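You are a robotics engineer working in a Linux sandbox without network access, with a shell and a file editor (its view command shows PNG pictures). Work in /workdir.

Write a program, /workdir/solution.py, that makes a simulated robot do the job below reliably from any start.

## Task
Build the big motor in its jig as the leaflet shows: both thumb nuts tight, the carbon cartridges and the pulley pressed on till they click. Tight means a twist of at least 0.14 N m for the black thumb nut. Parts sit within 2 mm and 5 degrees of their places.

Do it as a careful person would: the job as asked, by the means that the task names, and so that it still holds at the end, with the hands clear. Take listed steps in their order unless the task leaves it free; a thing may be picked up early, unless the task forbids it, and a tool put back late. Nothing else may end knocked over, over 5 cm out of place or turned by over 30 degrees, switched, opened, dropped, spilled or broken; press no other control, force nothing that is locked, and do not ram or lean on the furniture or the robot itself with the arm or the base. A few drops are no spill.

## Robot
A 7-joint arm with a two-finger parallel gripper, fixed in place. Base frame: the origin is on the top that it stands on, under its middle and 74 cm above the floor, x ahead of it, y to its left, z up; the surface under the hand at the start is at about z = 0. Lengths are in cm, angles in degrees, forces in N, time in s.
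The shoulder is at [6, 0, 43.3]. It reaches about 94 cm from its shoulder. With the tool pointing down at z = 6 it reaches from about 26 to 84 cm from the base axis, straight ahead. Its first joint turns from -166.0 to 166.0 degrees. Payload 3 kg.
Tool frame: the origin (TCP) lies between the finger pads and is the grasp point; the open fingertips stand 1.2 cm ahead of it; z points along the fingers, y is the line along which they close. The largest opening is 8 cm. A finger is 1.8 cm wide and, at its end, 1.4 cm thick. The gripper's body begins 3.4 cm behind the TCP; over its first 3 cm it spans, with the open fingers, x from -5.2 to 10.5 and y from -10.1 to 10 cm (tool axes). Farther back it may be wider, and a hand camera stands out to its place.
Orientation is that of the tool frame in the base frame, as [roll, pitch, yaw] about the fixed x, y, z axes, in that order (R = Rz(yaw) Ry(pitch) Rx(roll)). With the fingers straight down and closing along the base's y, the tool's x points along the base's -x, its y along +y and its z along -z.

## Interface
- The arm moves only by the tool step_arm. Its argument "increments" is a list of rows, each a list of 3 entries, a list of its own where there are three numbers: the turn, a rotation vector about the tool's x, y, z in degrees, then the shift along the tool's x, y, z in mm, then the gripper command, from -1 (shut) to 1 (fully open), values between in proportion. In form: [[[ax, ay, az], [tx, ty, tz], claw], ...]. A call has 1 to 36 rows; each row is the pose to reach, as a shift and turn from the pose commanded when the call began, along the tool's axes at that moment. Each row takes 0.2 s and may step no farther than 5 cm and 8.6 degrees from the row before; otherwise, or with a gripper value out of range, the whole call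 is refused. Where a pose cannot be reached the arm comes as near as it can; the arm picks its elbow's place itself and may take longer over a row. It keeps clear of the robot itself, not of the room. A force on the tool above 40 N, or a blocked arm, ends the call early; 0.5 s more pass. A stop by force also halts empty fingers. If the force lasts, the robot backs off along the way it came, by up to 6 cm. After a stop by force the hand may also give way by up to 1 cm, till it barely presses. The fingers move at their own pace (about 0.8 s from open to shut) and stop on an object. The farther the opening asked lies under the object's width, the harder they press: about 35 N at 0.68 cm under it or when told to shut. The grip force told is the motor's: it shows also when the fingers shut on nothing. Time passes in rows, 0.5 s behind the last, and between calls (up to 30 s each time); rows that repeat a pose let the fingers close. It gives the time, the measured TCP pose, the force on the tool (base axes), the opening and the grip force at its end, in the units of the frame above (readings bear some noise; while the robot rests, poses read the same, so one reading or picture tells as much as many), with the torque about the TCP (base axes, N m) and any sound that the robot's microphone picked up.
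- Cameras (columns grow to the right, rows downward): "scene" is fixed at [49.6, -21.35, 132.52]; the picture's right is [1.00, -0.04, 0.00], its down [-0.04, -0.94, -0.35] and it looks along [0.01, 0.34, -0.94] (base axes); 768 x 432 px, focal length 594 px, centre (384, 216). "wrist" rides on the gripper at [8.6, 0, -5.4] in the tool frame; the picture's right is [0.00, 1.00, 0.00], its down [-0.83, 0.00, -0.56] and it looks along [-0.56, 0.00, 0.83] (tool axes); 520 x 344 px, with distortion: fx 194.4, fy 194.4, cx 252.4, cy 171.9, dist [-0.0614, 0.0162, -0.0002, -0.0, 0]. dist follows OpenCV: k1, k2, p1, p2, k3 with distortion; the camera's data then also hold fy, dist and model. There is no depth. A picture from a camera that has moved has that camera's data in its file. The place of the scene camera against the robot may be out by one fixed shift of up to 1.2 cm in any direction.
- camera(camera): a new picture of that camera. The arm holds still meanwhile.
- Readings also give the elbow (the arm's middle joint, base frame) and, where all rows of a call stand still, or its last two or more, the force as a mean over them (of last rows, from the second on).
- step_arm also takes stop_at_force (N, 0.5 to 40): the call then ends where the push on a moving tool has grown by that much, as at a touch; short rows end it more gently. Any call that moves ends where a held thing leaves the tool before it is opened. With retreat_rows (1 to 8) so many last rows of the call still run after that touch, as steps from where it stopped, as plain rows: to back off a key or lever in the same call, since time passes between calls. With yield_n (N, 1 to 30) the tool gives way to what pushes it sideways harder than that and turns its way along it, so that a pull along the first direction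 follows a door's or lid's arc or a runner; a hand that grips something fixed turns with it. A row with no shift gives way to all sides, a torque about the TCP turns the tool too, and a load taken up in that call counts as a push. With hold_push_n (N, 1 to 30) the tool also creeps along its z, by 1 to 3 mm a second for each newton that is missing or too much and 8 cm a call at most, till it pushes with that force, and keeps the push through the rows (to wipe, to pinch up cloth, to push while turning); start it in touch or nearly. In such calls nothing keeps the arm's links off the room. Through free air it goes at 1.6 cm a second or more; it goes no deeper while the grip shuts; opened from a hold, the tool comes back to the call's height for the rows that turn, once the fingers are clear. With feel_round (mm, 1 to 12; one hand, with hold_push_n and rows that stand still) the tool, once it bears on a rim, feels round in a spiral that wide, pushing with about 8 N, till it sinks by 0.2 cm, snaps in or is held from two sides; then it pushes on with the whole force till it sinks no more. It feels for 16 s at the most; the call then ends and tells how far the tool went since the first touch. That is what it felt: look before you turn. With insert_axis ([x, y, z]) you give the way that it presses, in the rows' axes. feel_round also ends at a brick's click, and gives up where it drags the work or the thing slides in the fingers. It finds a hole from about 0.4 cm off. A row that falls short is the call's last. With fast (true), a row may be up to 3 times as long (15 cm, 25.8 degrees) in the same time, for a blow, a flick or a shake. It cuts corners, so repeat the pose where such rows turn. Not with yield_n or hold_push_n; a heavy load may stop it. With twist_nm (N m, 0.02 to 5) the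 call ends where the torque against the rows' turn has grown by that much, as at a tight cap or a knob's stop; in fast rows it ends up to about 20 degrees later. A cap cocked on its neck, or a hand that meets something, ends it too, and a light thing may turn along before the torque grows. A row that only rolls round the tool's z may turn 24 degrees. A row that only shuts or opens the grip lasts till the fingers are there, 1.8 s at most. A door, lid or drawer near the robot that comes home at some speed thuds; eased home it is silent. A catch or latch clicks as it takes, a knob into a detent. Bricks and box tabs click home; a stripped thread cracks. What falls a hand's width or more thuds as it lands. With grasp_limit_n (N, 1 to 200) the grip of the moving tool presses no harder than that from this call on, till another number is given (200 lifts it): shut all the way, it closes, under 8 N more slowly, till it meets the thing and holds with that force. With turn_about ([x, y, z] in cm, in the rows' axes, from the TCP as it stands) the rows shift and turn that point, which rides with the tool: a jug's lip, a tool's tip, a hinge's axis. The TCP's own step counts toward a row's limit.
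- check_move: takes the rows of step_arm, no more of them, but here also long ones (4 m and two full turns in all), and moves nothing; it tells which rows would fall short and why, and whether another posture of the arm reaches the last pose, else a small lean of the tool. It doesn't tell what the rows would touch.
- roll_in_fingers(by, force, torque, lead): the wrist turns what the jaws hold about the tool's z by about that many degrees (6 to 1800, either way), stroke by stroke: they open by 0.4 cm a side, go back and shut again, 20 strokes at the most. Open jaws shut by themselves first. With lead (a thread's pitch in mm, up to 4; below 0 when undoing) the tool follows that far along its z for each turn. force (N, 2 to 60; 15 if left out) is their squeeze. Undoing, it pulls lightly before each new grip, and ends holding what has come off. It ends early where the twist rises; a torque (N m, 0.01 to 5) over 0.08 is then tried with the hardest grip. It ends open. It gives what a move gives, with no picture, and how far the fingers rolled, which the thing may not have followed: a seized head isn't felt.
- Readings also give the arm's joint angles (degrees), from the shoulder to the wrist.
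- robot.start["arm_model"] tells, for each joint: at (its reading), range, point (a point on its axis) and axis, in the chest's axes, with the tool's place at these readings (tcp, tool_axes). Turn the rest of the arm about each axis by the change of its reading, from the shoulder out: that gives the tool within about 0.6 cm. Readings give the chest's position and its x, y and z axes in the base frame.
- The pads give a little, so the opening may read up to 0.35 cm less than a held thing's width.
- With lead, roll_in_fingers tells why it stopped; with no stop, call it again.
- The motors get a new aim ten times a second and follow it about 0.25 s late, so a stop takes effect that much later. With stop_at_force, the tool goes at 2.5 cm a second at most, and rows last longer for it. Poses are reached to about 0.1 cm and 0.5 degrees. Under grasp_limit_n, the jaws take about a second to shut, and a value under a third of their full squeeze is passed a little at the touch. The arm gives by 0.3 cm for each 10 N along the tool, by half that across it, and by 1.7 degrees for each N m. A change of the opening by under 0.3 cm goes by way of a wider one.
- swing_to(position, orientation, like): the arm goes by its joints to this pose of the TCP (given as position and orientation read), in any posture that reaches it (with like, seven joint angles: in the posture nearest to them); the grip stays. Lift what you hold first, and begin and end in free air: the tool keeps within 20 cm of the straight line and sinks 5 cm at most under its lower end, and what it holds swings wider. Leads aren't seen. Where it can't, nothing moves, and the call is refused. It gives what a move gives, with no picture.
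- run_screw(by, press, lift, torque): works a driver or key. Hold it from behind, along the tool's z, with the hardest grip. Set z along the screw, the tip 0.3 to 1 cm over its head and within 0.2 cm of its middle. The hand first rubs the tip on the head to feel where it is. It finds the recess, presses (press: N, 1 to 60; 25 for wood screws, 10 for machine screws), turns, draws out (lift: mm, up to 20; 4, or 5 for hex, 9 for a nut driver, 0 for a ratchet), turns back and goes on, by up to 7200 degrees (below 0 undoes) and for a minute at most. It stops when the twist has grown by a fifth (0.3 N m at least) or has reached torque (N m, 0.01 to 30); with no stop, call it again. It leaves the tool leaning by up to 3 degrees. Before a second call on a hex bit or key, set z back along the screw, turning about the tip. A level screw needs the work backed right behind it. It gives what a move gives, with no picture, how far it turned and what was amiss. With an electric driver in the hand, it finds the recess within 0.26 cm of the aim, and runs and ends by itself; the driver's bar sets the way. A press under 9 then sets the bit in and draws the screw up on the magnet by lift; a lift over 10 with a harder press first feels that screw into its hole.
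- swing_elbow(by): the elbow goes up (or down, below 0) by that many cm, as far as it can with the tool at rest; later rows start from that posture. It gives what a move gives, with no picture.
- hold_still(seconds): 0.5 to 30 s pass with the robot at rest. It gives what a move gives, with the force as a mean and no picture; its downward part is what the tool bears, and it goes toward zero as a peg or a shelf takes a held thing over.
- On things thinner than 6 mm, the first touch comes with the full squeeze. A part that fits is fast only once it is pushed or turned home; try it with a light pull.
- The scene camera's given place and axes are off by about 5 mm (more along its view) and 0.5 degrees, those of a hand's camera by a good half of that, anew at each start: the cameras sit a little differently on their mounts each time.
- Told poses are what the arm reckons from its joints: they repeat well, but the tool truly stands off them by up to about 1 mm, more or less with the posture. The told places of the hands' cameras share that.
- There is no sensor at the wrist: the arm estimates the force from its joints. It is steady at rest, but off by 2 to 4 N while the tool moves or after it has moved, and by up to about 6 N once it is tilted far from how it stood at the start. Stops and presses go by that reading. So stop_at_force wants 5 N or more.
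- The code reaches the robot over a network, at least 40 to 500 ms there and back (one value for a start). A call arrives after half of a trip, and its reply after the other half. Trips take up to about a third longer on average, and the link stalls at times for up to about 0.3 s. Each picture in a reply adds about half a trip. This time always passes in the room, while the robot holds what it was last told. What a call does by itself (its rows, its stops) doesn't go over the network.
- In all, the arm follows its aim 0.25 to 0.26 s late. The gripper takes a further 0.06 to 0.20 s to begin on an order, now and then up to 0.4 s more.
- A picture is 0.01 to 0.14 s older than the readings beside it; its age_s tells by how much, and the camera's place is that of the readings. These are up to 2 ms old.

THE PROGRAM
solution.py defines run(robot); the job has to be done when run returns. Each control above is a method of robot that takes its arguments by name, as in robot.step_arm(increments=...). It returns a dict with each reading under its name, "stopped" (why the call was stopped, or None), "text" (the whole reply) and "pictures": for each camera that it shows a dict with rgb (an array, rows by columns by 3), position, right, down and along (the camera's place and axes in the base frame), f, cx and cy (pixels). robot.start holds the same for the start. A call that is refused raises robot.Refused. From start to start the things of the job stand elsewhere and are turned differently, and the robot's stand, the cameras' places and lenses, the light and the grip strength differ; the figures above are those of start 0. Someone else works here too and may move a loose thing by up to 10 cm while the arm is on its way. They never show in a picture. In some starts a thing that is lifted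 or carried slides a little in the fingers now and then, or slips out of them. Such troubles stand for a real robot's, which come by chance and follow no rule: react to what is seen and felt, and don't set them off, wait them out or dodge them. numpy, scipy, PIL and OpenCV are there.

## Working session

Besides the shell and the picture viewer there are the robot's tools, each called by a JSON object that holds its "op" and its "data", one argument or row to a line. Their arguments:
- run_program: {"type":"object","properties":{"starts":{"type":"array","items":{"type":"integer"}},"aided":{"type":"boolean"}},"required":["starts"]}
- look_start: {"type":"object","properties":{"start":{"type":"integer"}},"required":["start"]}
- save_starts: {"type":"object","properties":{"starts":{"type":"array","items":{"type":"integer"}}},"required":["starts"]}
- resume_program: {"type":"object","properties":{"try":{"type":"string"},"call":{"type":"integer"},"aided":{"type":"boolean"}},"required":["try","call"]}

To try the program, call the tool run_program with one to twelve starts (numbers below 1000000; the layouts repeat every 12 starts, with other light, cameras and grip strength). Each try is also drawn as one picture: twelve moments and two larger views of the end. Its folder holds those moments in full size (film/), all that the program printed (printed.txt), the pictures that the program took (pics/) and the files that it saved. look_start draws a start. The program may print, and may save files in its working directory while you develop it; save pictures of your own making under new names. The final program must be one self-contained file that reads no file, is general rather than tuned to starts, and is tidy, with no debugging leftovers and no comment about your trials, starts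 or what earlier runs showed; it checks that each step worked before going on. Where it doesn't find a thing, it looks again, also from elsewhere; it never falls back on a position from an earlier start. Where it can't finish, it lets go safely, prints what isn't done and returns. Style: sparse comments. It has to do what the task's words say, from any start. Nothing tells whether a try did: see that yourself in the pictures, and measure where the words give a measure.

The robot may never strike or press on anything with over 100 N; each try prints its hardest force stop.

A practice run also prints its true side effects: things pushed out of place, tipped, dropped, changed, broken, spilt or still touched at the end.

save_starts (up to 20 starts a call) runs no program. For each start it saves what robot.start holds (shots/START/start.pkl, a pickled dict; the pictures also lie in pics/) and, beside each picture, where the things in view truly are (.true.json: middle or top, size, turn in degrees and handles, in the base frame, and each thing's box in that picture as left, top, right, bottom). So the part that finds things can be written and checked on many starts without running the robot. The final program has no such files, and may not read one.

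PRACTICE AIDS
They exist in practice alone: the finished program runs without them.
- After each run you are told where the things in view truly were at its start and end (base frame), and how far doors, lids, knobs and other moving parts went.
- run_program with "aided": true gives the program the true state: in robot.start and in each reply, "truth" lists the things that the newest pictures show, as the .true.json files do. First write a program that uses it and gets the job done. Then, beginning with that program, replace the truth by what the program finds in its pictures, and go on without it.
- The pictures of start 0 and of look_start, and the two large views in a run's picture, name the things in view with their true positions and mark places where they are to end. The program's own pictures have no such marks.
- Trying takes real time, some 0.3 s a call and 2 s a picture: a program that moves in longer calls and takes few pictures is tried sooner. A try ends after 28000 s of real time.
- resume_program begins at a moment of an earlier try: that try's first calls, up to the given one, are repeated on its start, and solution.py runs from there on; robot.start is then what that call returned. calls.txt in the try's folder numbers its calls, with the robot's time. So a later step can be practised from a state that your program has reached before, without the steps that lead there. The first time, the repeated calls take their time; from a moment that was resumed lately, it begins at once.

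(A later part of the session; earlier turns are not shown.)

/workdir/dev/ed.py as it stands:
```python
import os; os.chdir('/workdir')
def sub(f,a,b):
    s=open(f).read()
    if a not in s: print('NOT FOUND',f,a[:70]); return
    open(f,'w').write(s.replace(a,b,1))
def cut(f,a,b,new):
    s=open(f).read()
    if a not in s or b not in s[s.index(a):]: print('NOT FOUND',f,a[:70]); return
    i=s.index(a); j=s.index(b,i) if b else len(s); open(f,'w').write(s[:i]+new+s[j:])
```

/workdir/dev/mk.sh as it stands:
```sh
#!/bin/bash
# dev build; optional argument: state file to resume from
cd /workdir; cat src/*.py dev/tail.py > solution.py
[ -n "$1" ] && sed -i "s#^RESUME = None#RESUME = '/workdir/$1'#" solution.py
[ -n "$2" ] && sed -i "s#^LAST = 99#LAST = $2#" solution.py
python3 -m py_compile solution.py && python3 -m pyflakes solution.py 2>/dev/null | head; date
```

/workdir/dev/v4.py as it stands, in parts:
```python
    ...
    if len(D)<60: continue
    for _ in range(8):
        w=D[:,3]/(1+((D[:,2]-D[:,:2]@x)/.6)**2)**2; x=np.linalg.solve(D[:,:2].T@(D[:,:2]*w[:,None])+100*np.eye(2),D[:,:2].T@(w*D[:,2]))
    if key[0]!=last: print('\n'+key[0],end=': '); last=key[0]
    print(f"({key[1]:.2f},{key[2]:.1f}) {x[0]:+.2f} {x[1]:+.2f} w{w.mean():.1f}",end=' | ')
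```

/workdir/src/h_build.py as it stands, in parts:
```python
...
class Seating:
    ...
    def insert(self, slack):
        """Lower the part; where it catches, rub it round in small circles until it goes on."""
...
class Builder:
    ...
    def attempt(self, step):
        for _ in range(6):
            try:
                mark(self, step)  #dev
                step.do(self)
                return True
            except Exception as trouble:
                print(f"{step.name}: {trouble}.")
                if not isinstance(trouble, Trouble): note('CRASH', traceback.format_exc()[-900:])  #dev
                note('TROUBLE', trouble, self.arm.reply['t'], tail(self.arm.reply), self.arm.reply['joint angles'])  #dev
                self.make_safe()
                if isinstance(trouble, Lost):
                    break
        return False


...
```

```bash
cd /workdir; cat dev/toy.py | head -120; cat /tmp/t0.txt
```

```text
"""toy world with drawn pictures and crude physics: exercises the logic offline.  toy.py LAYOUT [seed slip move]"""
import sys,os; sys.path.insert(0,'/workdir/dev')
import glob,pickle,time
from scipy.spatial import cKDTree
for f in sorted(glob.glob('/workdir/src/*.py'))+['/workdir/dev/devhead_old.py','/workdir/dev/truth.py','/workdir/dev/tail.py']:
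    exec(compile(open(f).read(),f,'exec'))
L=int(sys.argv[1])%12; SEED,SLIP,MOVE=[eval(k) for k in sys.argv[2:5]] or (0,0,0)
out=f'/workdir/runs/toy{L}_{SEED}'; os.system(f'rm -rf {out}; mkdir -p {out}'); os.chdir(out)
rng=np.random.default_rng(SEED); WOOD=np.array([.24,-.4])
def colour(t,level): g=150*np.exp(level); return np.array([g*np.exp(t[0]+WOOD[0]),g,g*np.exp(t[1]+WOOD[1])])
COL={n:colour(np.add(a,b)/2 if n!='mirror' else a,np.mean(s)-.15*(n=='white')+.3*(n=='white')) for n,(a,b,_,s,_) in MATERIALS.items()}; COL['wood']=colour((0,0),0)
TREES={}
class Toy:
    class Refused(Exception): pass
    def __init__(s):
        s.start=pickle.load(open(f'/workdir/shots/{L}/start.pkl','rb')); s.room=Room(); true_room(s.room,L)
        for t in s.room.parts:
            if t.kind is BEARING: t.pose.p[2]=PEG_SHOULDER
            else: s.settle(t)
        s.pose=Pose(s.start['position'],Rotation.from_euler('xyz',s.start['orientation'],True).as_matrix()); s.t=0; s.w=8; s.held=None; s.turned={}
        c=s.start['pictures']['wrist']; s.lens=s.pose.inv()@Pose(c['position'],Rotation.from_matrix(np.column_stack([c[k] for k in ('right','down','along')])).as_matrix()); v=View(c,s.pose,8,s.lens); s.rays=v.rays(1)@v.camera.R
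    def settle(s,t,wild=False):
        R=t.pose.R if not wild else Rotation.random(random_state=rng).as_matrix()
        rests=t.kind.rests+[rot(Y*180)]*t.kind.reversible
        if not t.kind.turns: d=[abs(np.arccos(k[2,2])-np.arccos(np.clip(R[2,2],-1,1))) for k in rests]; k=rests[np.argmin(d)]; R=rot(Z*heading(R[:,2]))@k
        else: k=max(rests,key=lambda k:k[2]@R[2]); R=turn_onto(R@k[2],Z)@R
        t.pose=t.kind.resting(R,t.middle[:2],s.room.floor(t.middle,.3))
    def place(s,t,pose):
        for st in STEPS:
            if getattr(st,'kind',None) is t.kind and norm((s.room.jig(st.place.p)-pose.p)[:2])<.35 and abs(pose.axis[2])>.98 and not any(k.fitted and k.step is st for k in s.room.parts): return st
    def blocked(s,pose,force):
        if not s.held: return any(k.fitted and finger_distance(pose.local(k.pose(k.shape.cloud)),s.w)<-.1 for k in s.room.parts)
        p=pose@s.rel; st=s.place(s.held,p); P=p(s.held.shape.hull)
        if st: return P[:,2].min()<st.place.p[2]+.5*(isinstance(st,ClickStep) and force<14)-.02
        return (P[:,2]-s.room.floor(P)).min()<-.03
    def step_arm(s,increments,stop_at_force=0,**kw):
        assert 0<len(increments)<=36
        la,lt=np.zeros(3),np.zeros(3); a0=s.pose; heard=stop=None
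        for a,t,g in increments:
            d=rotvec(rot(la).T@rot(a))
            assert norm(np.subtract(t,lt))<=50 and (norm(d)<=8.6 or norm(d[:2])<.1 and abs(d[2])<=24 and norm(np.subtract(t,lt))<.1),(d,t,lt); la,lt=a,t
            goal,begin=a0@Pose(np.array(t)/10,rot(a)),s.pose; s.t+=.2
            n=int(begin.gap(goal)[0]/.03)+1 if stop_at_force else 1
            for k in range(n):
                nxt=begin.toward(goal,(k+1)/n)
                if stop_at_force and nxt.p[2]<s.pose.p[2]-1e-4 and s.blocked(nxt,stop_at_force): stop='touch'; break
                s.pose=nxt
            if s.held:
                s.held.pose=s.pose@s.rel
                if goal.p[2]>begin.p[2]+.5 and not s.held.fitted and rng.random()<SLIP:
                    note('TOY slip',s.held.kind.name); s.held.pose=s.held.pose.moved(lifted(rng.normal(size=(1,2))*2,0)[0]); s.settle(s.held,True); s.held=None; s.w=0; stop='the thing left the tool'
            if stop: break
            want=4*(g+1)
            if s.held and want>s.w+.1:
                t,s.held=s.held,None; st=s.place(t,t.pose)
                if t.fitted: pass
                elif st: t.pose,t.fitted,t.step=s.room.jig@st.place,True,st
                else: s.settle(t)
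            if not s.held:
                if want<s.w-.05:
                    for w in np.arange(s.w,want,-.04):
                        hit=[k for k in s.room.parts if norm(k.middle-s.pose.p)<8 and all(finger_distance(Q[Q[:,1]*sd>0],w)<0 for Q in [s.pose.local(k.pose(k.shape.points))] for sd in (1,-1))]
                        if hit: s.held,s.rel,want=hit[0],s.pose.inv()@hit[0].pose,w; break
                s.w=want
        if stop_at_force>14 and stop: heard='snap'
        tz=0
        if s.held and s.held.kind is NUT and s.held.fitted: s.held.pose=s.room.jig@s.held.step.place.moved(-Z*.5); s.rel=s.pose.inv()@s.held.pose; tz=.3; s.w+=.015
        if MOVE and not s.held and rng.random()<MOVE and s.pose.p[2]>8:
            t=min(s.room.loose(),key=lambda k:norm(k.middle-s.pose.p),default=None)
            if t:
                old=t.pose; t.pose=t.pose.moved(rot(Z*rng.uniform(0,360))@X*rng.uniform(2,8)); s.settle(t)
                if not s.room.has_room_for(t) or STAND.distance(t.middle)<3: t.pose=old
                else: note('TOY move',t.kind.name,t.middle)
        s.t+=.9
        return dict(s.start,position=s.pose.p,orientation=Rotation.from_matrix(s.pose.R).as_euler('xyz',True),t=s.t,grip_width=s.w,text='',heard=heard,stopped=stop,ft_torque=[0,0,tz])
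    def hold_still(s,seconds): return s.step_arm([[[0,0,0],[0,0,0],-1 if s.held else s.w/4-1]])
    def check_move(s,increments): s.t+=.3; return dict(text='ok')
    def camera(s,camera):
        s.t+=.5; c=s.pose@s.lens; Rr=s.rays@c.R.T; depth=c.p[2]/np.maximum(-Rr[:,2],1e-3); rgb=np.tile(colour(TABLE_TINT,0),(len(Rr),1))
        solids=[(BOARD,s.room.jig,COL['wood']),(STAND,Pose(),(60,60,60)),(PALM,s.pose,(220,220,220))]+[(k,Pose(s.pose(Y*sd*s.w/2),s.pose.R@np.diag([1,sd,1])),(40,40,40)) for k in FINGER for sd in (1,-1)]
        for k,p,col in solids:
            a=k.planes[:,:3]@p.local(c.p)+k.planes[:,3]; b=(Rr@p.R)@k.planes[:,:3].T; t=-a/np.where(abs(b)<1e-9,1e-9,b)
            tin=np.where(b<0,t,0); t0=tin.max(1); m=(t0<np.where(b>0,t,1e9).min(1))&(t0<depth)&(t0>0); depth[m]=t0[m]; rgb[m]=np.outer(.8+.2*np.abs(k.planes[tin[m].argmax(1),:3]@p.R[2]),col)
        for k in s.room.fixed+s.room.parts:
            sh=k.shape; o=k.middle-c.p; mid=Rr@o; h=sh.radius**2+.1-(o@o-mid**2); idx=np.flatnonzero((h>0)&(mid>0)); t=mid[idx]-np.sqrt(h[idx]); end=np.minimum(2*mid[idx]-t,depth[idx])
            e,r=k.pose.local(c.p),Rr[idx]@k.pose.R; live=np.arange(len(idx)); hit=np.zeros(len(idx),bool)
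            for _ in range(60):
                if not len(live): break
                d=sh.distance(e+t[live,None]*r[live]); hit[live[d<.005]]=True; t[live]+=np.maximum(d,.02)*(d>=.005); live=live[(d>=.005)&(t[live]<end[live])]
            if hit.any():
                if sh not in TREES: TREES[sh]=cKDTree(sh.points+.1*sh.normals)
                P=e+t[hit,None]*r[hit]; N=unit(np.stack([sh.distance(P+.02*a)-sh.distance(P-.02*a) for a in np.eye(3)],1)); j=TREES[sh].query(P+.1*N)[1]
                shade=.75+.3*(N@k.pose.R.T)@unit(np.array([.3,.2,1.]))
                rgb[idx[hit]]=np.array([COL[m] for m in sh.materials[j]])*shade[:,None]*np.where(sh.materials[j]=='ribbed',.8+.2*np.sign(np.sin(12*np.arctan2(P[:,1],P[:,0]))),1)[:,None]; depth[idx[hit]]=t[hit]
        im=(cv2.GaussianBlur(rgb.reshape(344,520,3),(0,0),.6)+rng.normal(size=(344,520,3))*1.5).clip(0,255).astype(np.uint8)
        return dict(pictures={camera:dict(s.start['pictures'][camera],rgb=im,position=c.p,right=c.R[:,0],down=c.R[:,1],along=c.R[:,2])})
T=Toy(); run(T); print('L',L,'t',round(T.t),'cpu',round(time.process_time()),'fitted',sum(k.fitted for k in T.room.parts))
```

```bash
cd /workdir; pkill -f toy.py; sed -i 's/        for _ in range(6):\n            try:/X/' src/h_build.py; python3 - <<'E'
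import sys; sys.path.insert(0,'dev')
from ed import *
sub('src/h_build.py','''        for _ in range(6):
            try:
                mark''','''        for _ in range(8):
            try:
                mark''')
E
dev/mk.sh; (timeout 560 python3 dev/toy.py 0 3 .015 .01 > /tmp/t0.txt 2>&1 &); timeout 560 python3 dev/toy.py 6 4 .015 .01 2>&1 | tail -12; sleep 10; tail -12 /tmp/t0.txt
```

```text
lower bearing: the ball bearing slipped out of the fingers.
first carbon cartridge: the carbon cartridge doesn't go in.
The motor is built.
L 6 t 1153 cpu 425 fitted 14
upper bearing: the ball bearing slipped out of the fingers.
pulley: the pulley slipped out of the fingers.
The motor is built.
L 0 t 1062 cpu 384 fitted 14
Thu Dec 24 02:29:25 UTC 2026
```

{"op": "run_program", "data": {
  "starts": [84,85,86,87,88,89,90,91,92,93,94,95],
  "aided": false
}}

```text
start 84: the program ran to its end; ended at 1139 s after 654 calls; force stops 1, the hardest at 40 N; side effects: none; picture: runs/027_start84/film.png
truly, at the start (base frame, cm): red pole piece middle [25.6, 30.2, 3.9], turned -120.0 degrees; blue pole piece middle [48.7, 18.0, 3.9], turned -174.0 degrees; ball bearing middle [33.5, 21.0, 3.0], turned 0.0 degrees; ball bearing middle [58.5, 21.0, 3.0], turned 0.0 degrees; armature middle [42.2, 44.2, 7.3], turned -89.0 degrees; steel motor housing middle [21.6, 40.0, 4.8], turned 43.0 degrees; motor end plate middle [33.2, 37.3, 2.5], turned 56.0 degrees; white impeller middle [64.4, 45.8, 2.7], turned -91.0 degrees; black thumb nut middle [68.0, 15.2, 1.0], turned -94.0 degrees; black thumb nut middle [56.6, 45.6, 2.5], turned -115.0 degrees; carbon cartridge middle [56.4, 28.0, 3.3], turned -33.0 degrees; carbon cartridge middle [66.6, 41.2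, 3.3], turned -4.0 degrees; brass pulley middle [84.2, 19.5, 0.7], turned -113.0 degrees; motor end bell middle [46.0, 25.5, 6.2], turned 0.0 degrees; big motor board middle [46.0, 32.5, 2.6], turned 0.0 degrees
truly, at the end (base frame, cm): ball bearing middle [46.1, 25.5, 9.8], turned -87.0 degrees; steel motor housing middle [46.0, 25.5, 5.4], turned -5.0 degrees; motor end plate middle [46.1, 25.5, 9.1], turned -1.0 degrees; white impeller middle [46.1, 25.5, 11.0], turned -132.0 degrees; black thumb nut middle [49.3, 25.5, 10.1], turned 121.0 degrees; black thumb nut middle [42.7, 25.5, 10.1], turned 107.0 degrees; carbon cartridge middle [46.0, 23.4, 9.3], turned 6.0 degrees; brass pulley middle [46.1, 25.5, 12.6], turned -62.0 degrees; motor end bell middle [46.0, 25.5, 6.2], turned 0.0 degrees; big motor board middle [46.0, 32.5, 2.6], turned 0.0 degrees; leaflet middle [40.0, 60.5, 13.3], turned 0.0 degrees
The motor is built.

start 85: the program ran to its end; ended at 1199 s after 699 calls; force stops 0; side effects: none; picture: runs/027_start85/film.png
truly, at the start (base frame, cm): red pole piece middle [47.3, 7.0, 0.6], turned -3.0 degrees; blue pole piece middle [10.4, 22.3, 3.9], turned 165.0 degrees; ball bearing middle [33.5, 16.0, 3.0], turned 0.0 degrees; ball bearing middle [58.5, 16.0, 3.0], turned 0.0 degrees; armature middle [27.9, 33.4, 7.3], turned -147.0 degrees; steel motor housing middle [34.5, 8.1, 3.0], turned 43.0 degrees; brass spacer middle [37.9, 25.3, 2.6], turned -167.0 degrees; motor end plate middle [49.0, 33.5, 2.5], turned 165.0 degrees; white impeller middle [57.3, 8.5, 0.9], turned 135.0 degrees; black thumb nut middle [56.5, 40.7, 2.5], turned 79.0 degrees; black thumb nut middle [79.5, 24.2, 2.5], turned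 32.0 degrees; carbon cartridge middle [40.8, 27.8, 3.3], turned 142.0 degrees; carbon cartridge middle [55.7, 22.3, 3.3], turned 23.0 degrees; brass pulley middle [73.9, 36.4, 2.5], turned 97.0 degrees; leaflet middle [43.4, 56.4, 13.3], turned 0.0 degrees; big motor board middle [46.0, 27.5, 2.6], turned 0.0 degrees
truly, at the end (base frame, cm): steel motor housing middle [46.0, 20.5, 5.4], turned 46.0 degrees; motor end plate middle [46.0, 20.5, 9.1], turned 0.0 degrees; white impeller middle [46.0, 20.5, 11.0], turned 115.0 degrees; black thumb nut middle [42.7, 20.5, 10.1], turned -33.0 degrees; black thumb nut middle [49.3, 20.5, 10.1], turned -38.0 degrees; carbon cartridge middle [46.0, 18.4, 9.3], turned 64.0 degrees; brass pulley middle [46.0, 20.5, 12.6], turned 98.0 degrees; motor end bell middle [46.0, 20.5, 6.2], turned 0.0 degrees; big motor board middle [46.0, 27.5, 2.6], turned 0.0 degrees; leaflet middle [43.4, 56.4, 13.3], turned 0.0 degrees
The motor is built.

start 86: the program ran to its end; ended at 1131 s after 636 calls; force stops 1, the hardest at 40 N; side effects: none; picture: runs/027_start86/film.png
truly, at the start (base frame, cm): red pole piece middle [43.2, 25.4, 3.9], turned -3.0 degrees; blue pole piece middle [20.2, 28.5, 3.9], turned 142.0 degrees; ball bearing middle [38.5, 11.0, 3.0], turned 0.0 degrees; ball bearing middle [63.5, 11.0, 3.0], turned 0.0 degrees; armature middle [63.0, 4.5, 5.5], turned 79.0 degrees; steel motor housing middle [30.2, 11.4, 4.8], turned -44.0 degrees; brass spacer middle [50.7, 3.4, 0.8], turned 82.0 degrees; motor end plate middle [59.6, 28.9, 2.5], turned 2.0 degrees; white impeller middle [74.8, 14.3, 2.7], turned -41.0 degrees; black thumb nut middle [42.0, 3.5, 0.7], turned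 -108.0 degrees; black thumb nut middle [86.8, 14.4, 2.5], turned -23.0 degrees; carbon cartridge middle [48.4, 9.5, 3.3], turned 78.0 degrees; carbon cartridge middle [58.0, 9.1, 3.3], turned -105.0 degrees; brass pulley middle [46.5, 4.1, 0.7], turned 10.0 degrees
truly, at the end (base frame, cm): steel motor housing middle [51.0, 15.5, 5.4], turned -28.0 degrees; motor end plate middle [51.1, 15.5, 9.1], turned 0.0 degrees; white impeller middle [51.1, 15.5, 11.0], turned -58.0 degrees; black thumb nut middle [47.7, 15.5, 10.1], turned 146.0 degrees; black thumb nut middle [54.3, 15.5, 10.1], turned -102.0 degrees; carbon cartridge middle [51.1, 13.4, 9.3], turned -105.0 degrees; brass pulley middle [51.1, 15.5, 12.6], turned 0.0 degrees; motor end bell middle [51.0, 15.5, 6.2], turned 0.0 degrees; big motor board middle [51.0, 22.5, 2.6], turned 0.0 degrees; leaflet middle [44.5, 51.0, 13.3], turned -1.0 degrees
blue pole piece: the blue pole piece slipped out of the fingers.
first thumb nut: the thumb nut slipped out of the fingers.
The motor is built.

start 87: the program ran to its end; ended at 1205 s after 748 calls; force stops 0; side effects: none; picture: runs/027_start87/film.png
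truly, at the start (base frame, cm): red pole piece middle [38.0, 7.4, 2.1], turned 147.0 degrees; blue pole piece middle [32.8, 30.1, 3.9], turned 62.0 degrees; ball bearing middle [38.5, 16.0, 3.0], turned 0.0 degrees; ball bearing middle [63.5, 16.0, 3.0], turned 0.0 degrees; armature middle [16.6, 31.0, 7.3], turned 44.0 degrees; steel motor housing middle [40.8, 34.7, 4.8], turned 82.0 degrees; motor end plate middle [78.7, 37.7, 2.5], turned 46.0 degrees; white impeller middle [86.6, 23.2, 2.7], turned 145.0 degrees; black thumb nut middle [71.9, 19.0, 2.5], turned 42.0 degrees; black thumb nut middle [85.0, 13.2, 2.5], turned -2.0 degrees; carbon cartridge middle [50.4, 15.2, 3.3], turned 155.0 degrees; carbon cartridge middle [80.1, 22.8, 3.3], turned 96.0 degrees; brass pulley middle [50.7, 7.6, 0.7], turned 43.0 degrees; motor end bell middle [51.0, 20.5, 6.2], turned 0.0 degrees; big motor board middle [51.0, 27.5, 2.6], turned 0.0 degrees
truly, at the end (base frame, cm): steel motor housing middle [51.0, 20.5, 5.4], turned 50.0 degrees; motor end plate middle [51.1, 20.4, 9.1], turned 0.0 degrees; white impeller middle [51.1, 20.4, 11.0], turned 174.0 degrees; black thumb nut middle [47.7, 20.5, 10.1], turned -90.0 degrees; black thumb nut middle [54.3, 20.5, 10.1], turned -45.0 degrees; carbon cartridge middle [51.1, 18.4, 9.3], turned 127.0 degrees; brass pulley middle [51.1, 20.4, 12.6], turned 63.0 degrees; motor end bell middle [51.0, 20.5, 6.2], turned 0.0 degrees; big motor board middle [51.0, 27.5, 2.6], turned 0.0 degrees; leaflet middle [42.3, 54.9, 13.3], turned 0.0 degrees
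lower bearing: the arm didn't get there (out of reach).
While clearing the hand: the arm didn't get there (out of reach).
While clearing the hand: the arm didn't get there (out of reach).
While clearing the hand: the arm didn't get there (out of reach).
upper bearing: the fingers missed the ball bearing.
upper bearing: the fingers missed the ball bearing.
The motor is built.

start 88: the program ran to its end; ended at 2044 s after 915 calls; force stops 0; side effects: none; picture: runs/027_start88/film.png
truly, at the start (base frame, cm): red pole piece middle [31.8, 19.7, 3.9], turned -21.0 degrees; blue pole piece middle [24.9, 30.7, 3.9], turned 24.0 degrees; ball bearing middle [38.5, 16.0, 3.0], turned 0.0 degrees; ball bearing middle [63.5, 16.0, 3.0], turned 0.0 degrees; armature middle [37.6, 30.5, 7.3], turned -155.0 degrees; steel motor housing middle [33.0, 8.8, 3.0], turned 174.0 degrees; brass spacer middle [45.3, 34.5, 2.6], turned 123.0 degrees; motor end plate middle [63.9, 33.8, 2.5], turned -87.0 degrees; white impeller middle [54.7, 9.2, 0.9], turned -18.0 degrees; black thumb nut middle [47.1, 29.9, 2.5], turned -150.0 degrees; black thumb nut middle [78.4, 7.9, 0.7], turned -158.0 degrees; carbon cartridge middle [52.1, 33.5, 3.3], turned -130.0 degrees; carbon cartridge middle [76.0, 35.5, 3.3], turned 30.0 degrees; brass pulley middle [80.8, 33.0, 2.5], turned 18.0 degrees; leaflet middle [45.0, 55.5, 13.3], turned 0.0 degrees; big motor board middle [51.0, 27.5, 2.6], turned 0.0 degrees
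truly, at the end (base frame, cm): ball bearing middle [51.1, 20.5, 9.7], turned -30.0 degrees; steel motor housing middle [51.0, 20.5, 5.4], turned -165.0 degrees; motor end plate middle [51.1, 20.5, 9.1], turned -179.0 degrees; white impeller middle [51.1, 20.5, 11.0], turned -56.0 degrees; black thumb nut middle [47.7, 20.5, 10.1], turned -166.0 degrees; black thumb nut middle [54.3, 20.5, 10.1], turned -29.0 degrees; carbon cartridge middle [51.1, 18.4, 9.3], turned 61.0 degrees; brass pulley middle [51.0, 20.5, 12.6], turned 58.0 degrees; motor end bell middle [51.0, 20.5, 6.2], turned 0.0 degrees; big motor board middle [51.0, 27.5, 2.6], turned 0.0 degrees; leaflet middle [45.0, 55.5, 13.3], turned 0.0 degrees
second thumb nut: the thumb nut couldn't be picked up.
The motor is built.

start 89: the program ran to its end; ended at 1272 s after 737 calls; force stops 0; side effects: none; picture: runs/027_start89/film.png
truly, at the start (base frame, cm): red pole piece middle [23.4, 25.8, 3.9], turned 45.0 degrees; blue pole piece middle [43.4, 39.1, 3.9], turned 117.0 degrees; ball bearing middle [38.5, 21.0, 3.0], turned 0.0 degrees; ball bearing middle [63.5, 21.0, 3.0], turned 0.0 degrees; armature middle [27.0, 16.9, 7.3], turned 72.0 degrees; steel motor housing middle [21.9, 37.0, 4.8], turned 98.0 degrees; brass spacer middle [51.9, 19.3, 2.6], turned 164.0 degrees; motor end plate middle [73.0, 30.4, 2.5], turned -93.0 degrees; white impeller middle [86.9, 20.5, 2.7], turned -168.0 degrees; black thumb nut middle [56.5, 39.9, 2.5], turned 61.0 degrees; black thumb nut middle [56.2, 34.5, 2.5], turned -4.0 degrees; carbon cartridge middle [49.2, 44.8, 3.3], turned 46.0 degrees; carbon cartridge middle [47.4, 37.2, 3.3], turned 138.0 degrees; brass pulley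 middle [56.2, 16.8, 2.5], turned 71.0 degrees; leaflet middle [41.4, 60.3, 13.3], turned 1.0 degrees; big motor board middle [51.0, 32.5, 2.6], turned 0.0 degrees
truly, at the end (base frame, cm): steel motor housing middle [51.0, 25.5, 5.4], turned 49.0 degrees; motor end plate middle [51.1, 25.4, 9.1], turned 179.0 degrees; white impeller middle [51.1, 25.4, 11.0], turned -145.0 degrees; black thumb nut middle [54.3, 25.5, 10.1], turned -62.0 degrees; black thumb nut middle [47.7, 25.5, 10.1], turned -52.0 degrees; carbon cartridge middle [51.1, 23.4, 9.3], turned 46.0 degrees; brass pulley middle [51.1, 25.4, 12.6], turned 4.0 degrees; motor end bell middle [51.0, 25.5, 6.2], turned 0.0 degrees; big motor board middle [51.0, 32.5, 2.6], turned 0.0 degrees; leaflet middle [41.4, 60.3, 13.3], turned 1.0 degrees
end plate: the end plate slipped out of the fingers.
The motor is built.

start 90: the program ran to its end; ended at 1200 s after 660 calls; force stops 1, the hardest at 40 N; side effects: none; picture: runs/027_start90/film.png
truly, at the start (base frame, cm): red pole piece middle [64.6, 15.0, 2.1], turned -47.0 degrees; blue pole piece middle [22.1, 11.5, 0.6], turned -15.0 degrees; ball bearing middle [38.5, 21.0, 3.0], turned 0.0 degrees; ball bearing middle [63.5, 21.0, 3.0], turned 0.0 degrees; armature middle [39.3, 13.5, 5.5], turned -167.0 degrees; steel motor housing middle [56.9, 11.3, 2.6], turned 0.0 degrees; brass spacer middle [17.4, 35.5, 2.6], turned 18.0 degrees; motor end plate middle [39.8, 35.7, 2.5], turned -172.0 degrees; white impeller middle [73.9, 45.5, 2.7], turned 17.0 degrees; black thumb nut middle [51.6, 33.8, 2.5], turned 0.0 degrees; black thumb nut middle [81.7, 15.1, 0.7], turned 4.0 degrees; carbon cartridge middle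 [53.7, 39.6, 3.3], turned 74.0 degrees; carbon cartridge middle [66.4, 31.8, 3.3], turned 127.0 degrees; brass pulley middle [58.4, 35.6, 2.5], turned 169.0 degrees
truly, at the end (base frame, cm): steel motor housing middle [51.0, 25.5, 5.4], turned 161.0 degrees; motor end plate middle [51.1, 25.5, 9.1], turned 179.0 degrees; white impeller middle [51.1, 25.5, 11.0], turned 24.0 degrees; black thumb nut middle [47.7, 25.5, 10.1], turned -132.0 degrees; black thumb nut middle [54.3, 25.5, 10.1], turned -102.0 degrees; carbon cartridge middle [51.0, 23.5, 9.3], turned 147.0 degrees; brass pulley middle [51.0, 25.5, 12.6], turned 147.0 degrees; motor end bell middle [51.0, 25.5, 6.2], turned 0.0 degrees; big motor board middle [51.0, 32.5, 2.6], turned 0.0 degrees; leaflet middle [45.0, 60.5, 13.3], turned 0.0 degrees
The motor is built.

start 91: the program ran to its end; ended at 986 s after 559 calls; force stops 0; side effects: none; picture: runs/027_start91/film.png
truly, at the start (base frame, cm): red pole piece middle [18.1, 28.8, 3.9], turned -62.0 degrees; blue pole piece middle [32.2, 14.0, 2.1], turned 136.0 degrees; ball bearing middle [38.5, 21.0, 3.0], turned 0.0 degrees; ball bearing middle [63.5, 21.0, 3.0], turned 0.0 degrees; armature middle [23.8, 24.6, 7.3], turned 177.0 degrees; steel motor housing middle [46.7, 39.1, 4.8], turned 135.0 degrees; brass spacer middle [40.9, 39.7, 2.6], turned -77.0 degrees; motor end plate middle [72.7, 39.4, 2.5], turned -55.0 degrees; white impeller middle [74.0, 11.2, 0.9], turned -83.0 degrees; black thumb nut middle [73.7, 25.3, 2.5], turned -70.0 degrees; black thumb nut middle [64.7, 41.7, 2.5], turned 74.0 degrees; carbon cartridge middle [59.6, 24.9, 3.3], turned -119.0 degrees; carbon cartridge middle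 [80.8, 36.9, 3.3], turned -170.0 degrees; brass pulley middle [57.4, 12.9, 0.7], turned -147.0 degrees; motor end bell middle [51.0, 25.5, 6.2], turned 0.0 degrees; big motor board middle [51.0, 32.5, 2.6], turned 0.0 degrees
truly, at the end (base frame, cm): steel motor housing middle [51.0, 25.5, 5.4], turned 104.0 degrees; motor end plate middle [51.1, 25.5, 9.1], turned 179.0 degrees; white impeller middle [51.1, 25.5, 11.0], turned -94.0 degrees; black thumb nut middle [54.3, 25.4, 10.1], turned -159.0 degrees; black thumb nut middle [47.7, 25.5, 10.1], turned -41.0 degrees; carbon cartridge middle [51.0, 23.4, 9.3], turned -109.0 degrees; brass pulley middle [51.1, 25.5, 12.6], turned -137.0 degrees; motor end bell middle [51.0, 25.5, 6.2], turned 0.0 degrees; big motor board middle [51.0, 32.5, 2.6], turned 0.0 degrees; leaflet middle [44.2, 60.4, 13.3], turned 2.0 degrees
The motor is built.

start 92: the program ran to its end; ended at 1267 s after 651 calls; force stops 0; side effects: none; picture: runs/027_start92/film.png
truly, at the start (base frame, cm): red pole piece middle [29.5, -6.9, 1.5], turned -134.0 degrees; blue pole piece middle [45.0, -19.5, 3.9], turned 179.0 degrees; ball bearing middle [35.0, -5.3, 3.0], turned -45.0 degrees; ball bearing middle [52.7, -23.0, 3.0], turned -45.0 degrees; armature middle [29.5, 20.2, 7.3], turned -140.0 degrees; steel motor housing middle [41.3, 9.9, 4.8], turned -2.0 degrees; brass spacer middle [28.1, 7.3, 2.6], turned -140.0 degrees; motor end plate middle [58.1, -9.4, 2.5], turned -135.0 degrees; white impeller middle [52.3, -4.7, 2.7], turned -27.0 degrees; black thumb nut middle [62.3, -38.4, 2.5], turned -136.0 degrees; black thumb nut middle [68.7, -2.1, 2.5], turned -22.0 degrees; carbon cartridge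 middle [64.1, -11.8, 3.3], turned -152.0 degrees; carbon cartridge middle [76.2, -26.2, 3.3], turned 13.0 degrees; brass pulley middle [78.1, -34.2, 0.7], turned -40.0 degrees; motor end bell middle [47.0, -11.0, 6.2], turned -45.0 degrees; big motor board middle [52.0, -6.0, 2.6], turned -45.0 degrees
truly, at the end (base frame, cm): steel motor housing middle [47.0, -11.0, 5.4], turned -48.0 degrees; motor end plate middle [47.0, -11.0, 9.1], turned 135.0 degrees; white impeller middle [47.0, -11.0, 11.0], turned 64.0 degrees; black thumb nut middle [49.3, -13.3, 10.1], turned 157.0 degrees; black thumb nut middle [44.7, -8.6, 10.1], turned -158.0 degrees; carbon cartridge middle [48.5, -9.6, 9.3], turned -136.0 degrees; carbon cartridge middle [45.6, -12.4, 9.3], turned 35.0 degrees; brass pulley middle [47.0, -11.0, 12.6], turned 45.0 degrees; motor end bell middle [47.0, -11.0, 6.2], turned -45.0 degrees; big motor board middle [52.0, -6.0, 2.6], turned -45.0 degrees; leaflet middle [62.9, 22.8, 13.3], turned -44.0 degrees
The motor is built.

start 93: the program ran to its end; ended at 1189 s after 604 calls; force stops 0; side effects: none; picture: runs/027_start93/film.png
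truly, at the start (base frame, cm): red pole piece middle [26.7, 8.8, 3.9], turned -70.0 degrees; blue pole piece middle [42.6, -1.0, 3.9], turned 55.0 degrees; ball bearing middle [35.0, -5.3, 3.0], turned -45.0 degrees; ball bearing middle [52.7, -23.0, 3.0], turned -45.0 degrees; armature middle [40.3, 11.7, 7.3], turned 117.0 degrees; steel motor housing middle [54.3, -1.8, 4.8], turned 45.0 degrees; brass spacer middle [30.0, 19.7, 2.6], turned 140.0 degrees; motor end plate middle [69.6, -26.7, 3.1], turned -59.0 degrees; white impeller middle [42.5, -17.2, 2.7], turned 74.0 degrees; black thumb nut middle [75.1, -32.7, 2.5], turned 163.0 degrees; black thumb nut middle [54.4, -37.8, 0.7], turned -75.0 degrees; carbon cartridge middle [54.7, -14.3, 3.3], turned -159.0 degrees; carbon cartridge middle [57.6, -23.2, 3.3], turned 77.0 degrees; brass pulley middle [79.7, -21.0, 2.5], turned -40.0 degrees; motor end bell middle [47.0, -11.0, 6.2], turned -45.0 degrees; big motor board middle [52.0, -6.0, 2.6], turned -45.0 degrees
truly, at the end (base frame, cm): steel motor housing middle [47.0, -11.0, 5.4], turned 23.0 degrees; motor end plate middle [47.0, -11.0, 9.1], turned -45.0 degrees; white impeller middle [47.0, -11.0, 11.0], turned 21.0 degrees; black thumb nut middle [49.3, -13.3, 10.1], turned 66.0 degrees; black thumb nut middle [44.7, -8.6, 10.1], turned -164.0 degrees; carbon cartridge middle [45.6, -12.4, 9.3], turned 102.0 degrees; brass pulley middle [47.0, -11.0, 12.6], turned -45.0 degrees; motor end bell middle [47.0, -11.0, 6.2], turned -45.0 degrees; big motor board middle [52.0, -6.0, 2.6], turned -45.0 degrees; leaflet middle [66.2, 18.6, 13.3], turned -44.0 degrees
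The motor is built.

start 94: the program ran to its end; ended at 1008 s after 575 calls; force stops 0; side effects: none; picture: runs/027_start94/film.png
truly, at the start (base frame, cm): red pole piece middle [26.0, 36.7, 3.9], turned -11.0 degrees; blue pole piece middle [26.2, 29.0, 3.9], turned -167.0 degrees; ball bearing middle [33.5, 21.0, 3.0], turned 0.0 degrees; ball bearing middle [58.5, 21.0, 3.0], turned 0.0 degrees; armature middle [35.7, 39.9, 7.3], turned 95.0 degrees; steel motor housing middle [48.9, 42.9, 4.8], turned -63.0 degrees; brass spacer middle [37.3, 27.6, 2.6], turned -67.0 degrees; motor end plate middle [72.3, 34.7, 2.5], turned 88.0 degrees; white impeller middle [46.4, 31.9, 2.7], turned 176.0 degrees; black thumb nut middle [61.0, 17.4, 2.5], turned -103.0 degrees; black thumb nut middle [84.4, 22.7, 0.7], turned -156.0 degrees; carbon cartridge middle [41.9, 43.3, 3.3], turned -68.0 degrees; carbon cartridge middle [80.3, 20.7, 3.3], turned -162.0 degrees; brass pulley middle [67.3, 15.1, 0.7], turned -116.0 degrees; motor end bell middle [46.0, 25.5, 6.2], turned 0.0 degrees
truly, at the end (base frame, cm): steel motor housing middle [46.0, 25.5, 5.4], turned -93.0 degrees; motor end plate middle [46.1, 25.5, 9.1], turned 0.0 degrees; white impeller middle [46.0, 25.5, 11.0], turned 106.0 degrees; black thumb nut middle [42.7, 25.5, 10.1], turned -178.0 degrees; black thumb nut middle [49.3, 25.5, 10.1], turned 175.0 degrees; carbon cartridge middle [46.0, 23.5, 9.3], turned -132.0 degrees; brass pulley middle [46.0, 25.5, 12.6], turned -86.0 degrees; motor end bell middle [46.0, 25.5, 6.2], turned 0.0 degrees; big motor board middle [46.0, 32.5, 2.6], turned 0.0 degrees; leaflet middle [40.0, 60.5, 13.3], turned 0.0 degrees
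pulley: the fingers missed the pulley.
The motor is built.

start 95: the program ran to its end; ended at 1155 s after 669 calls; force stops 0; side effects: none; picture: runs/027_start95/film.png
truly, at the start (base frame, cm): red pole piece middle [28.6, 12.0, 3.9], turned 6.0 degrees; blue pole piece middle [38.3, 28.6, 3.9], turned 143.0 degrees; ball bearing middle [38.5, 11.0, 3.0], turned 0.0 degrees; ball bearing middle [63.5, 11.0, 3.0], turned 0.0 degrees; armature middle [33.2, 0.3, 2.2], turned 140.0 degrees; steel motor housing middle [26.7, 22.3, 4.8], turned -124.0 degrees; brass spacer middle [19.1, 25.6, 2.6], turned 127.0 degrees; motor end plate middle [56.3, 33.8, 2.5], turned 176.0 degrees; white impeller middle [86.9, 18.1, 2.7], turned -127.0 degrees; black thumb nut middle [58.9, 14.9, 2.5], turned 36.0 degrees; black thumb nut middle [45.9, 4.9, 0.7], turned -64.0 degrees; carbon cartridge middle [44.2, 12.7, 3.3], turned 1.0 degrees; carbon cartridge middle [78.3, 23.4, 3.3], turned -98.0 degrees; brass pulley middle [63.3, 4.1, 0.7], turned 167.0 degrees; leaflet middle [40.6, 50.6, 13.3], turned 2.0 degrees; big motor board middle [51.0, 22.5, 2.6], turned 0.0 degrees
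truly, at the end (base frame, cm): steel motor housing middle [51.0, 15.5, 5.4], turned -157.0 degrees; motor end plate middle [51.1, 15.4, 9.1], turned -1.0 degrees; white impeller middle [51.1, 15.4, 11.0], turned -104.0 degrees; black thumb nut middle [47.7, 15.5, 10.1], turned -10.0 degrees; black thumb nut middle [54.3, 15.5, 10.1], turned 175.0 degrees; carbon cartridge middle [51.0, 13.4, 9.3], turned -71.0 degrees; brass pulley middle [51.1, 15.4, 12.6], turned 157.0 degrees; motor end bell middle [51.0, 15.5, 6.2], turned 0.0 degrees; big motor board middle [51.0, 22.5, 2.6], turned 0.0 degrees; leaflet middle [40.6, 50.6, 13.3], turned 2.0 degrees
The motor is built.
```

```bash
cd /workdir; for s in $(seq 84 95); do echo "== $s"; grep -n -E "TROUBLE|STOPPED|CRASH|swung|short| drag|hunt|END" runs/027_start$s/log.txt | cut -c1-250; done
```

```text
== 84
34:   STOPPED stops so far: 1, the hardest at 40 N | stopped in row 12: the force on the tool passed its limit at 40 N (the readings are from after the stop); the commanded pose is now the measured one #22
271:END call 654 cpu 170.88 MB 282 #111
== 85
1:  swung [48.00 22.80 -23.20 139.80 -123.00 4.70 -26.40] [29.1, -12.8, -0.5, 144.3, -0.2, 48.6, -44.5] (0.0629767935736451, 0.2668069256122374)  #2
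273:END call 699 cpu 172.26 MB 283 #108
== 86
34:   STOPPED stops so far: 1, the hardest at 40 N | stopped in row 1: the force on the tool passed its limit at 40 N (the readings are from after the stop); the commanded pose is now the measured one #22
43:   STOPPED stops so far: 1, the hardest at 40 N | stopped in row 4: the held thing left the tool; the commanded pose is now the measured one #25
44:TROUBLE the blue pole piece slipped out of the fingers 164.70 stops so far: 1, the hardest at 40 N | stopped in row 4: the held thing left the tool; the commanded pose is now the measured one [11.9, -2.6, 55.8, 169.7, 11.9, 11.7, -110.8] #25
187:   STOPPED stops so far: 1, the hardest at 40 N | stopped in row 7: the held thing left the tool; the commanded pose is now the measured one #81
188:TROUBLE the thumb nut slipped out of the fingers 646.80 stops so far: 1, the hardest at 40 N | stopped in row 7: the held thing left the tool; the commanded pose is now the measured one [-62.2, 12.6, 43.5, 165.1, -54.1, 10.8, -6.6] #81
282:END call 636 cpu 163.33 MB 270 #116
== 87
26:  short 8.41 17.69 out of reach, approached as far as the arm can: row 6 (row 6: joint 6, 7 at its end (1 is at the shoulder); short by 2.4 cm and 5.0 degrees) [47.2, 34.6, -29.3, 119.6, -148.9, -32.9, 118.4] #19
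27:  swung [47.20 34.60 -29.30 119.60 -148.90 -32.90 118.40] [95.7, 12.4, -80.2, 119.8, -150.3, -32.3, 119.8] (6.2238612231437695, 31.51111616295713)  #19
28:  short 22.63 29.32 out of reach, approached as far as the arm can: row 2 (row 2: joint 6, 7 at its end (1 is at the shoulder); short by 3.1 cm and 5.0 degrees) [82.0, 15.5, -67.3, 119.8, -146.9, -32.6, 118.8] #19
29:  swung [82.00 15.50 -67.30 119.80 -146.90 -32.60 118.80] [95.2, 13.1, -80.8, 119.8, -147.6, -32.4, 119.6] (6.554150458502843, 32.95402642345994)  #19
30:  short 22.02 28.13 out of reach, approached as far as the arm can: row 2 (row 2: joint 6, 7 at its end (1 is at the shoulder); short by 3.6 cm and 6.0 degrees) [80.7, 16.4, -66.7, 120.2, -144.7, -32.2, 118.9] #19
31:TROUBLE the arm didn't get there (out of reach) 122.30 out of reach, approached as far as the arm can: row 2 (row 2: joint 6, 7 at its end (1 is at the shoulder); short by 3.6 cm and 6.0 degrees) [80.7, 16.4, -66.7, 120.2, -144.7, -32.2, 118.9] #1
32:  short 31.83 22.88 out of reach, approached as far as the arm can: row 2 (row 2: joint 6, 7 at its end (1 is at the shoulder); short by 3.6 cm and 4.0 degrees) [65.1, 19.3, -53.3, 117.5, -145.6, -32.7, 118.6] #19
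33:  swung [65.10 19.30 -53.30 117.50 -145.60 -32.70 118.60] [85.1, 13.5, -73.7, 117.4, -147.1, -32.4, 119.9] (7.901169163234359, 33.85311606409915)  #19
34:  short 33.44 26.25 out of reach, approached as far as the arm can: row 2 (row 2: joint 6, 7 at its end (1 is at the shoulder); short by 2.1 cm and 3.0 degrees) [64.8, 17.0, -55.8, 115.5, -147.2, -32.7, 118.3] #19
35:  swung [64.80 17.00 -55.80 115.50 -147.20 -32.70 118.30] [74.9, 14.3, -65.9, 115.1, -148.7, -32.8, 119.8] (8.524474888559451, 32.38925969758592)  #19
36:  short 32.94 26.51 out of reach, approached as far as the arm can: row 2 (row 2: joint 6, 7 at its end (1 is at the shoulder); short by 3.6 cm and 5.0 degrees) [59.9, 17.1, -52.7, 114.0, -148.3, -32.8, 118.3] #19
37:TROUBLE clearing Trouble("the arm didn't get there (out of reach)")  #19
38:  short 30.41 24.06 out of reach, approached as far as the arm can: row 1 (row 1: joint 6, 7 at its end (1 is at the shoulder); short by 1.1 cm and 2.0 degrees) [51.1, 19.2, -44.5, 112.8, -149.8, -32.7, 119.0] #19
39:  swung [51.10 19.20 -44.50 112.80 -149.80 -32.70 119.00] [58.2, 15.9, -51.7, 112.6, -150.7, -32.6, 119.8] (8.96056204388816, 29.838285116270857)  #19
40:  short 30.93 25.44 out of reach, approached as far as the arm can: row 1 (row 1: joint 6, 7 at its end (1 is at the shoulder); short by 0.8 cm and 2.0 degrees) [49.9, 18.6, -44.7, 112.0, -149.9, -32.4, 118.2] #19
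41:  swung [49.90 18.60 -44.70 112.00 -149.90 -32.40 118.20] [56.1, 15.2, -50.7, 111.6, -151.7, -32.5, 119.8] (9.658679078631042, 30.634019618507907)  #19
42:  short 31.39 26.05 out of reach, approached as far as the arm can: row 1 (row 1: joint 6, 7 at its end (1 is at the shoulder); short by 0.8 cm and 2.0 degrees) [48.3, 18.3, -44.3, 110.9, -150.1, -32.9, 117.8] #19
43:TROUBLE clearing Trouble("the arm didn't get there (out of reach)")  #19
44:  short 29.05 23.84 out of reach, approached as far as the arm can: row 1 (row 1: joint 6, 7 at its end (1 is at the shoulder); short by 1.0 cm and 2.0 degrees) [42.4, 20.5, -38.6, 110.1, -151.6, -32.7, 118.8] #19
45:  swung [42.40 20.50 -38.60 110.10 -151.60 -32.70 118.80] [47.0, 16.6, -43.1, 110.1, -152.9, -32.4, 119.8] (10.062674733189525, 29.21992355841038)  #19
46:  short 30.23 25.34 out of reach, approached as far as the arm can: row 1 (row 1: joint 6, 7 at its end (1 is at the shoulder); short by 1.0 cm and 2.0 degrees) [44.3, 19.8, -41.9, 109.8, -150.4, -32.9, 117.5] #19
47:  swung [44.30 19.80 -41.90 109.80 -150.40 -32.90 117.50] [48.0, 16.1, -45.1, 109.2, -153.1, -32.8, 119.8] (10.673814571898061, 30.18477044765584)  #19
48:  short 31.34 26.73 out of reach, approached as far as the arm can: row 1 (row 1: joint 6, 7 at its end (1 is at the shoulder); short by 1.1 cm and 2.0 degrees) [44.3, 18.9, -43.1, 109.4, -149.6, -33.0, 116.0] #19
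49:TROUBLE clearing Trouble("the arm didn't get there (out of reach)")  #19
51:  swung [44.30 18.90 -43.10 109.40 -149.60 -33.00 116.00] [49.3, 14.8, -46.9, 108.9, -153.8, -32.4, 119.8] (11.31278608071925, 31.70004876788571)  #19
54:  swung [28.70 52.60 -21.50 90.30 -146.30 -27.90 -21.30] [16.7, -12.8, -1.4, 144.3, -0.3, 48.7, -44.6] (0.02683344605490965, 0.2137070465429696)  #20
186:TROUBLE the fingers missed the ball bearing 611.40  [-17.9, 39.0, 27.3, 144.3, -91.3, 16.8, 25.3] #69
198:TROUBLE the fingers missed the ball bearing 651.00  [8.0, 34.4, 4.1, 145.0, -79.9, 2.7, 21.3] #73
309:END call 748 cpu 174.60 MB 290 #120
== 88
241:TROUBLE the thumb nut couldn't be picked up 1137.10  [-21.8, 80.3, 30.4, 61.0, 20.0, 55.2, 62.4] #130
375:END call 915 cpu 208.40 MB 278 #199
== 89
125:   STOPPED heard: thud | stopped in row 11: the held thing left the tool; the commanded pose is now the measured one #55
126:TROUBLE the end plate slipped out of the fingers 415.20 heard: thud | stopped in row 11: the held thing left the tool; the commanded pose is now the measured one [-0.1, 45.0, 29.7, 101.3, -31.7, 42.3, 1.3] #55
273:END call 737 cpu 167.69 MB 267 #109
== 90
46:  swung [-134.10 -53.50 137.10 134.10 101.30 73.00 10.60] [9.2, -12.9, 0.0, 144.3, 0.3, 48.8, -45.3] (0.012592053481137445, 0.3030961903236048)  #27
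55:   STOPPED stops so far: 1, the hardest at 40 N | stopped in row 11: the force on the tool passed its limit at 40 N (the readings are from after the stop); the commanded pose is now the measured one #31
287:END call 660 cpu 172.07 MB 274 #117
== 91
54:  swung [-89.50 -44.40 122.10 130.40 63.70 40.90 -14.20] [26.8, -12.9, 0.9, 144.3, 0.2, 48.7, -45.2] (0.03584613718301576, 0.2347519332693368)  #29
243:END call 559 cpu 142.57 MB 267 #98
== 92
1:  swung [11.90 22.40 -27.20 141.20 -130.50 4.10 -17.00] [-13.0, -12.9, 0.2, 144.4, -0.2, 48.6, -45.1] (0.026381795398528297, 0.33618082835056007)  #2
278:END call 651 cpu 192.27 MB 275 #115
== 93
1:  swung [2.40 19.50 -18.60 144.50 -126.80 8.00 -23.20] [-12.4, -13.0, -0.5, 144.4, -0.3, 48.6, -44.8] (0.05292886693546269, 0.10445935173600765)  #2
258:END call 604 cpu 158.80 MB 269 #104
== 94
247:TROUBLE the fingers missed the pulley 962.90  [-15.8, 60.2, 30.2, 97.9, -48.5, 35.8, -47.4] #101
265:END call 575 cpu 147.75 MB 267 #107
== 95
1:  swung [43.40 26.40 -27.50 135.00 -119.30 1.10 -29.20] [20.4, -13.0, -0.2, 144.5, -0.1, 48.4, -45.0] (0.06551847231385523, 0.16190056791566954)  #2
262:END call 669 cpu 162.08 MB 271 #103
```

```bash
cd /workdir; for s in $(seq 84 95); do grep -E "tight True" runs/027_start$s/log.txt | sed "s/^/$s/" | cut -c1-200; grep -c "tight False" runs/027_start$s/log.txt | tr '\n' ' '; grep -c "HEARD snap" runs/027_start$s/log.txt; done
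```

```text
84  tight True -0.01 [0.19 0.41 0.46 0.45 0.34 0.34 0.40 0.46] [1.86 1.86 1.86 1.86 1.86 1.86 1.86 1.86 1.91] #89
84  tight True 0.11 [0.10 0.07 -0.01 0.08 0.21 0.31 0.20] [2.00 1.98 1.96 1.91 1.86 1.89 1.96 1.98] #90
1 3
85  tight True -0.11 [0.10 0.15 0.06 0.16 0.25 0.21 0.32 0.34 0.27 0.14 0.29] [1.94 1.94 1.94 1.94 1.94 1.94 1.94 1.94 1.94 1.94 1.97 2.01] #88
85  tight True 0.00 [0.27 0.29 0.20] [1.87 1.87 1.90 1.94] #89
1 3
86  tight True -0.17 [0.18 0.04 0.32 0.13 0.19 0.41 0.25 0.32 0.31 0.21] [1.98 1.95 1.91 1.88 1.88 1.88 1.88 1.88 1.91 1.91 1.98] #96
86  tight True -0.17 [0.13 0.14 0.14 0.25 0.03 0.08 0.20 0.24 0.09 0.27 0.22 0.47 0.25 0.34] [1.98 1.98 1.98 1.98 1.95 1.91 1.88 1.88 1.88 1.88 1.88 1.88 1.88 1.91 1.98] #97
0 3
87  tight True 0.01 [0.14 0.05 -0.07 0.15 0.19 0.13 0.26 0.20 0.26 0.34 0.32] [1.98 1.98 1.95 1.89 1.86 1.86 1.86 1.86 1.86 1.86 1.86 1.92] #100
87  tight True -0.06 [0.10 0.16 0.19 0.28 0.19 0.32 0.39 0.33 0.38 0.52 0.43] [1.92 1.86 1.86 1.86 1.86 1.86 1.86 1.86 1.86 1.86 1.89 1.95] #101
0 3
88  tight True 0.05 [0.42] [1.87 1.94] #179
88  tight True 0.02 [0.22] [1.91 1.96] #180
2 3
89  tight True 0.02 [0.13 0.23 0.32 0.24 0.23] [1.96 1.91 1.88 1.88 1.90 1.94] #89
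89  tight True 0.03 [0.08 0.08 -0.02 0.10 0.24 0.17 0.18 0.12 0.05 0.05 0.00 0.09 0.30 0.17 0.23] [2.00 2.02 1.99 1.94 1.90 1.88 1.94 1.98 2.00 2.00 1.98 1.93 1.88 1.90 1.96 1.99] #90
5 3
90  tight True 0.02 [0.05 0.01 0.16 0.23 0.25 0.24 0.10 0.08 0.17 0.32 0.17] [2.00 1.97 1.91 1.88 1.88 1.88 1.88 1.88 1.88 1.88 1.91 1.97] #97
90  tight True 0.02 [0.01 0.06 0.06 0.12 0.07 -0.04 0.05 0.02 0.03 0.20 0.28 0.26 0.19] [1.91 1.88 1.88 1.88 1.88 1.88 1.88 1.88 1.88 1.88 1.88 1.88 1.88 1.94] #98
0 3
91  tight True 0.10 [0.18 0.33 0.39 0.36 0.47] [1.93 1.93 1.93 1.93 1.96 1.99] #78
91  tight True 0.14 [0.15 0.04 0.05 0.24 0.19 0.27 0.19 0.19] [1.91 1.88 1.88 1.88 1.88 1.88 1.88 1.91 1.96] #79
0 3
92  tight True 0.05 [0.26 0.30 0.34 0.24 0.36 0.36 0.26 0.32] [1.87 1.87 1.87 1.87 1.87 1.87 1.89 1.90 1.95] #95
92  tight True 0.07 [0.04 0.22 0.27 0.21 0.16 0.38 0.16 0.10] [1.87 1.87 1.87 1.87 1.87 1.87 1.87 1.91 1.95] #96
0 3
93  tight True 0.01 [-0.07 0.21 0.16 0.27 0.29 0.42 0.34 0.16 0.20] [1.94 1.89 1.89 1.89 1.89 1.89 1.89 1.89 1.92 1.97] #84
93  tight True 0.04 [-0.14 0.00 -0.02 0.11 0.14 0.01 0.10 -0.03 0.16 0.24 0.22 0.12 0.27 0.29 0.27] [1.97 1.92 1.89 1.89 1.89 1.89 1.89 1.89 1.89 1.89 1.89 1.89 1.89 1.89 1.89 1.94] #85
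0 3
94  tight True 0.13 [0.23 0.11 -0.01 0.31 0.40 0.29 0.40 0.25 0.25 0.24 0.19] [1.99 1.99 1.95 1.91 1.87 1.87 1.87 1.87 1.87 1.87 1.91 1.95] #83
94  tight True 0.18 [0.08 0.22 0.08 0.06 -0.12 0.13 0.27 0.19 0.01 0.16 0.33 0.12] [1.99 1.99 1.99 1.99 1.95 1.87 1.87 1.87 1.87 1.87 1.87 1.87 1.95] #84
0 3
95  tight True -0.04 [0.08 0.09 0.12 0.10 0.05 0.05 0.02 0.17 0.28 0.31 0.18 0.19 0.25] [1.99 1.99 1.99 1.99 1.99 1.96 1.92 1.88 1.88 1.88 1.88 1.88 1.91 1.95] #83
95  tight True -0.01 [0.09 -0.00 0.29 0.20 0.06 0.18 0.17 0.04 -0.04 0.07 0.34 0.17 0.24] [1.98 1.93 1.88 1.88 1.93 1.98 1.99 1.99 1.96 1.91 1.88 1.91 1.96 1.99] #84
2 3
```

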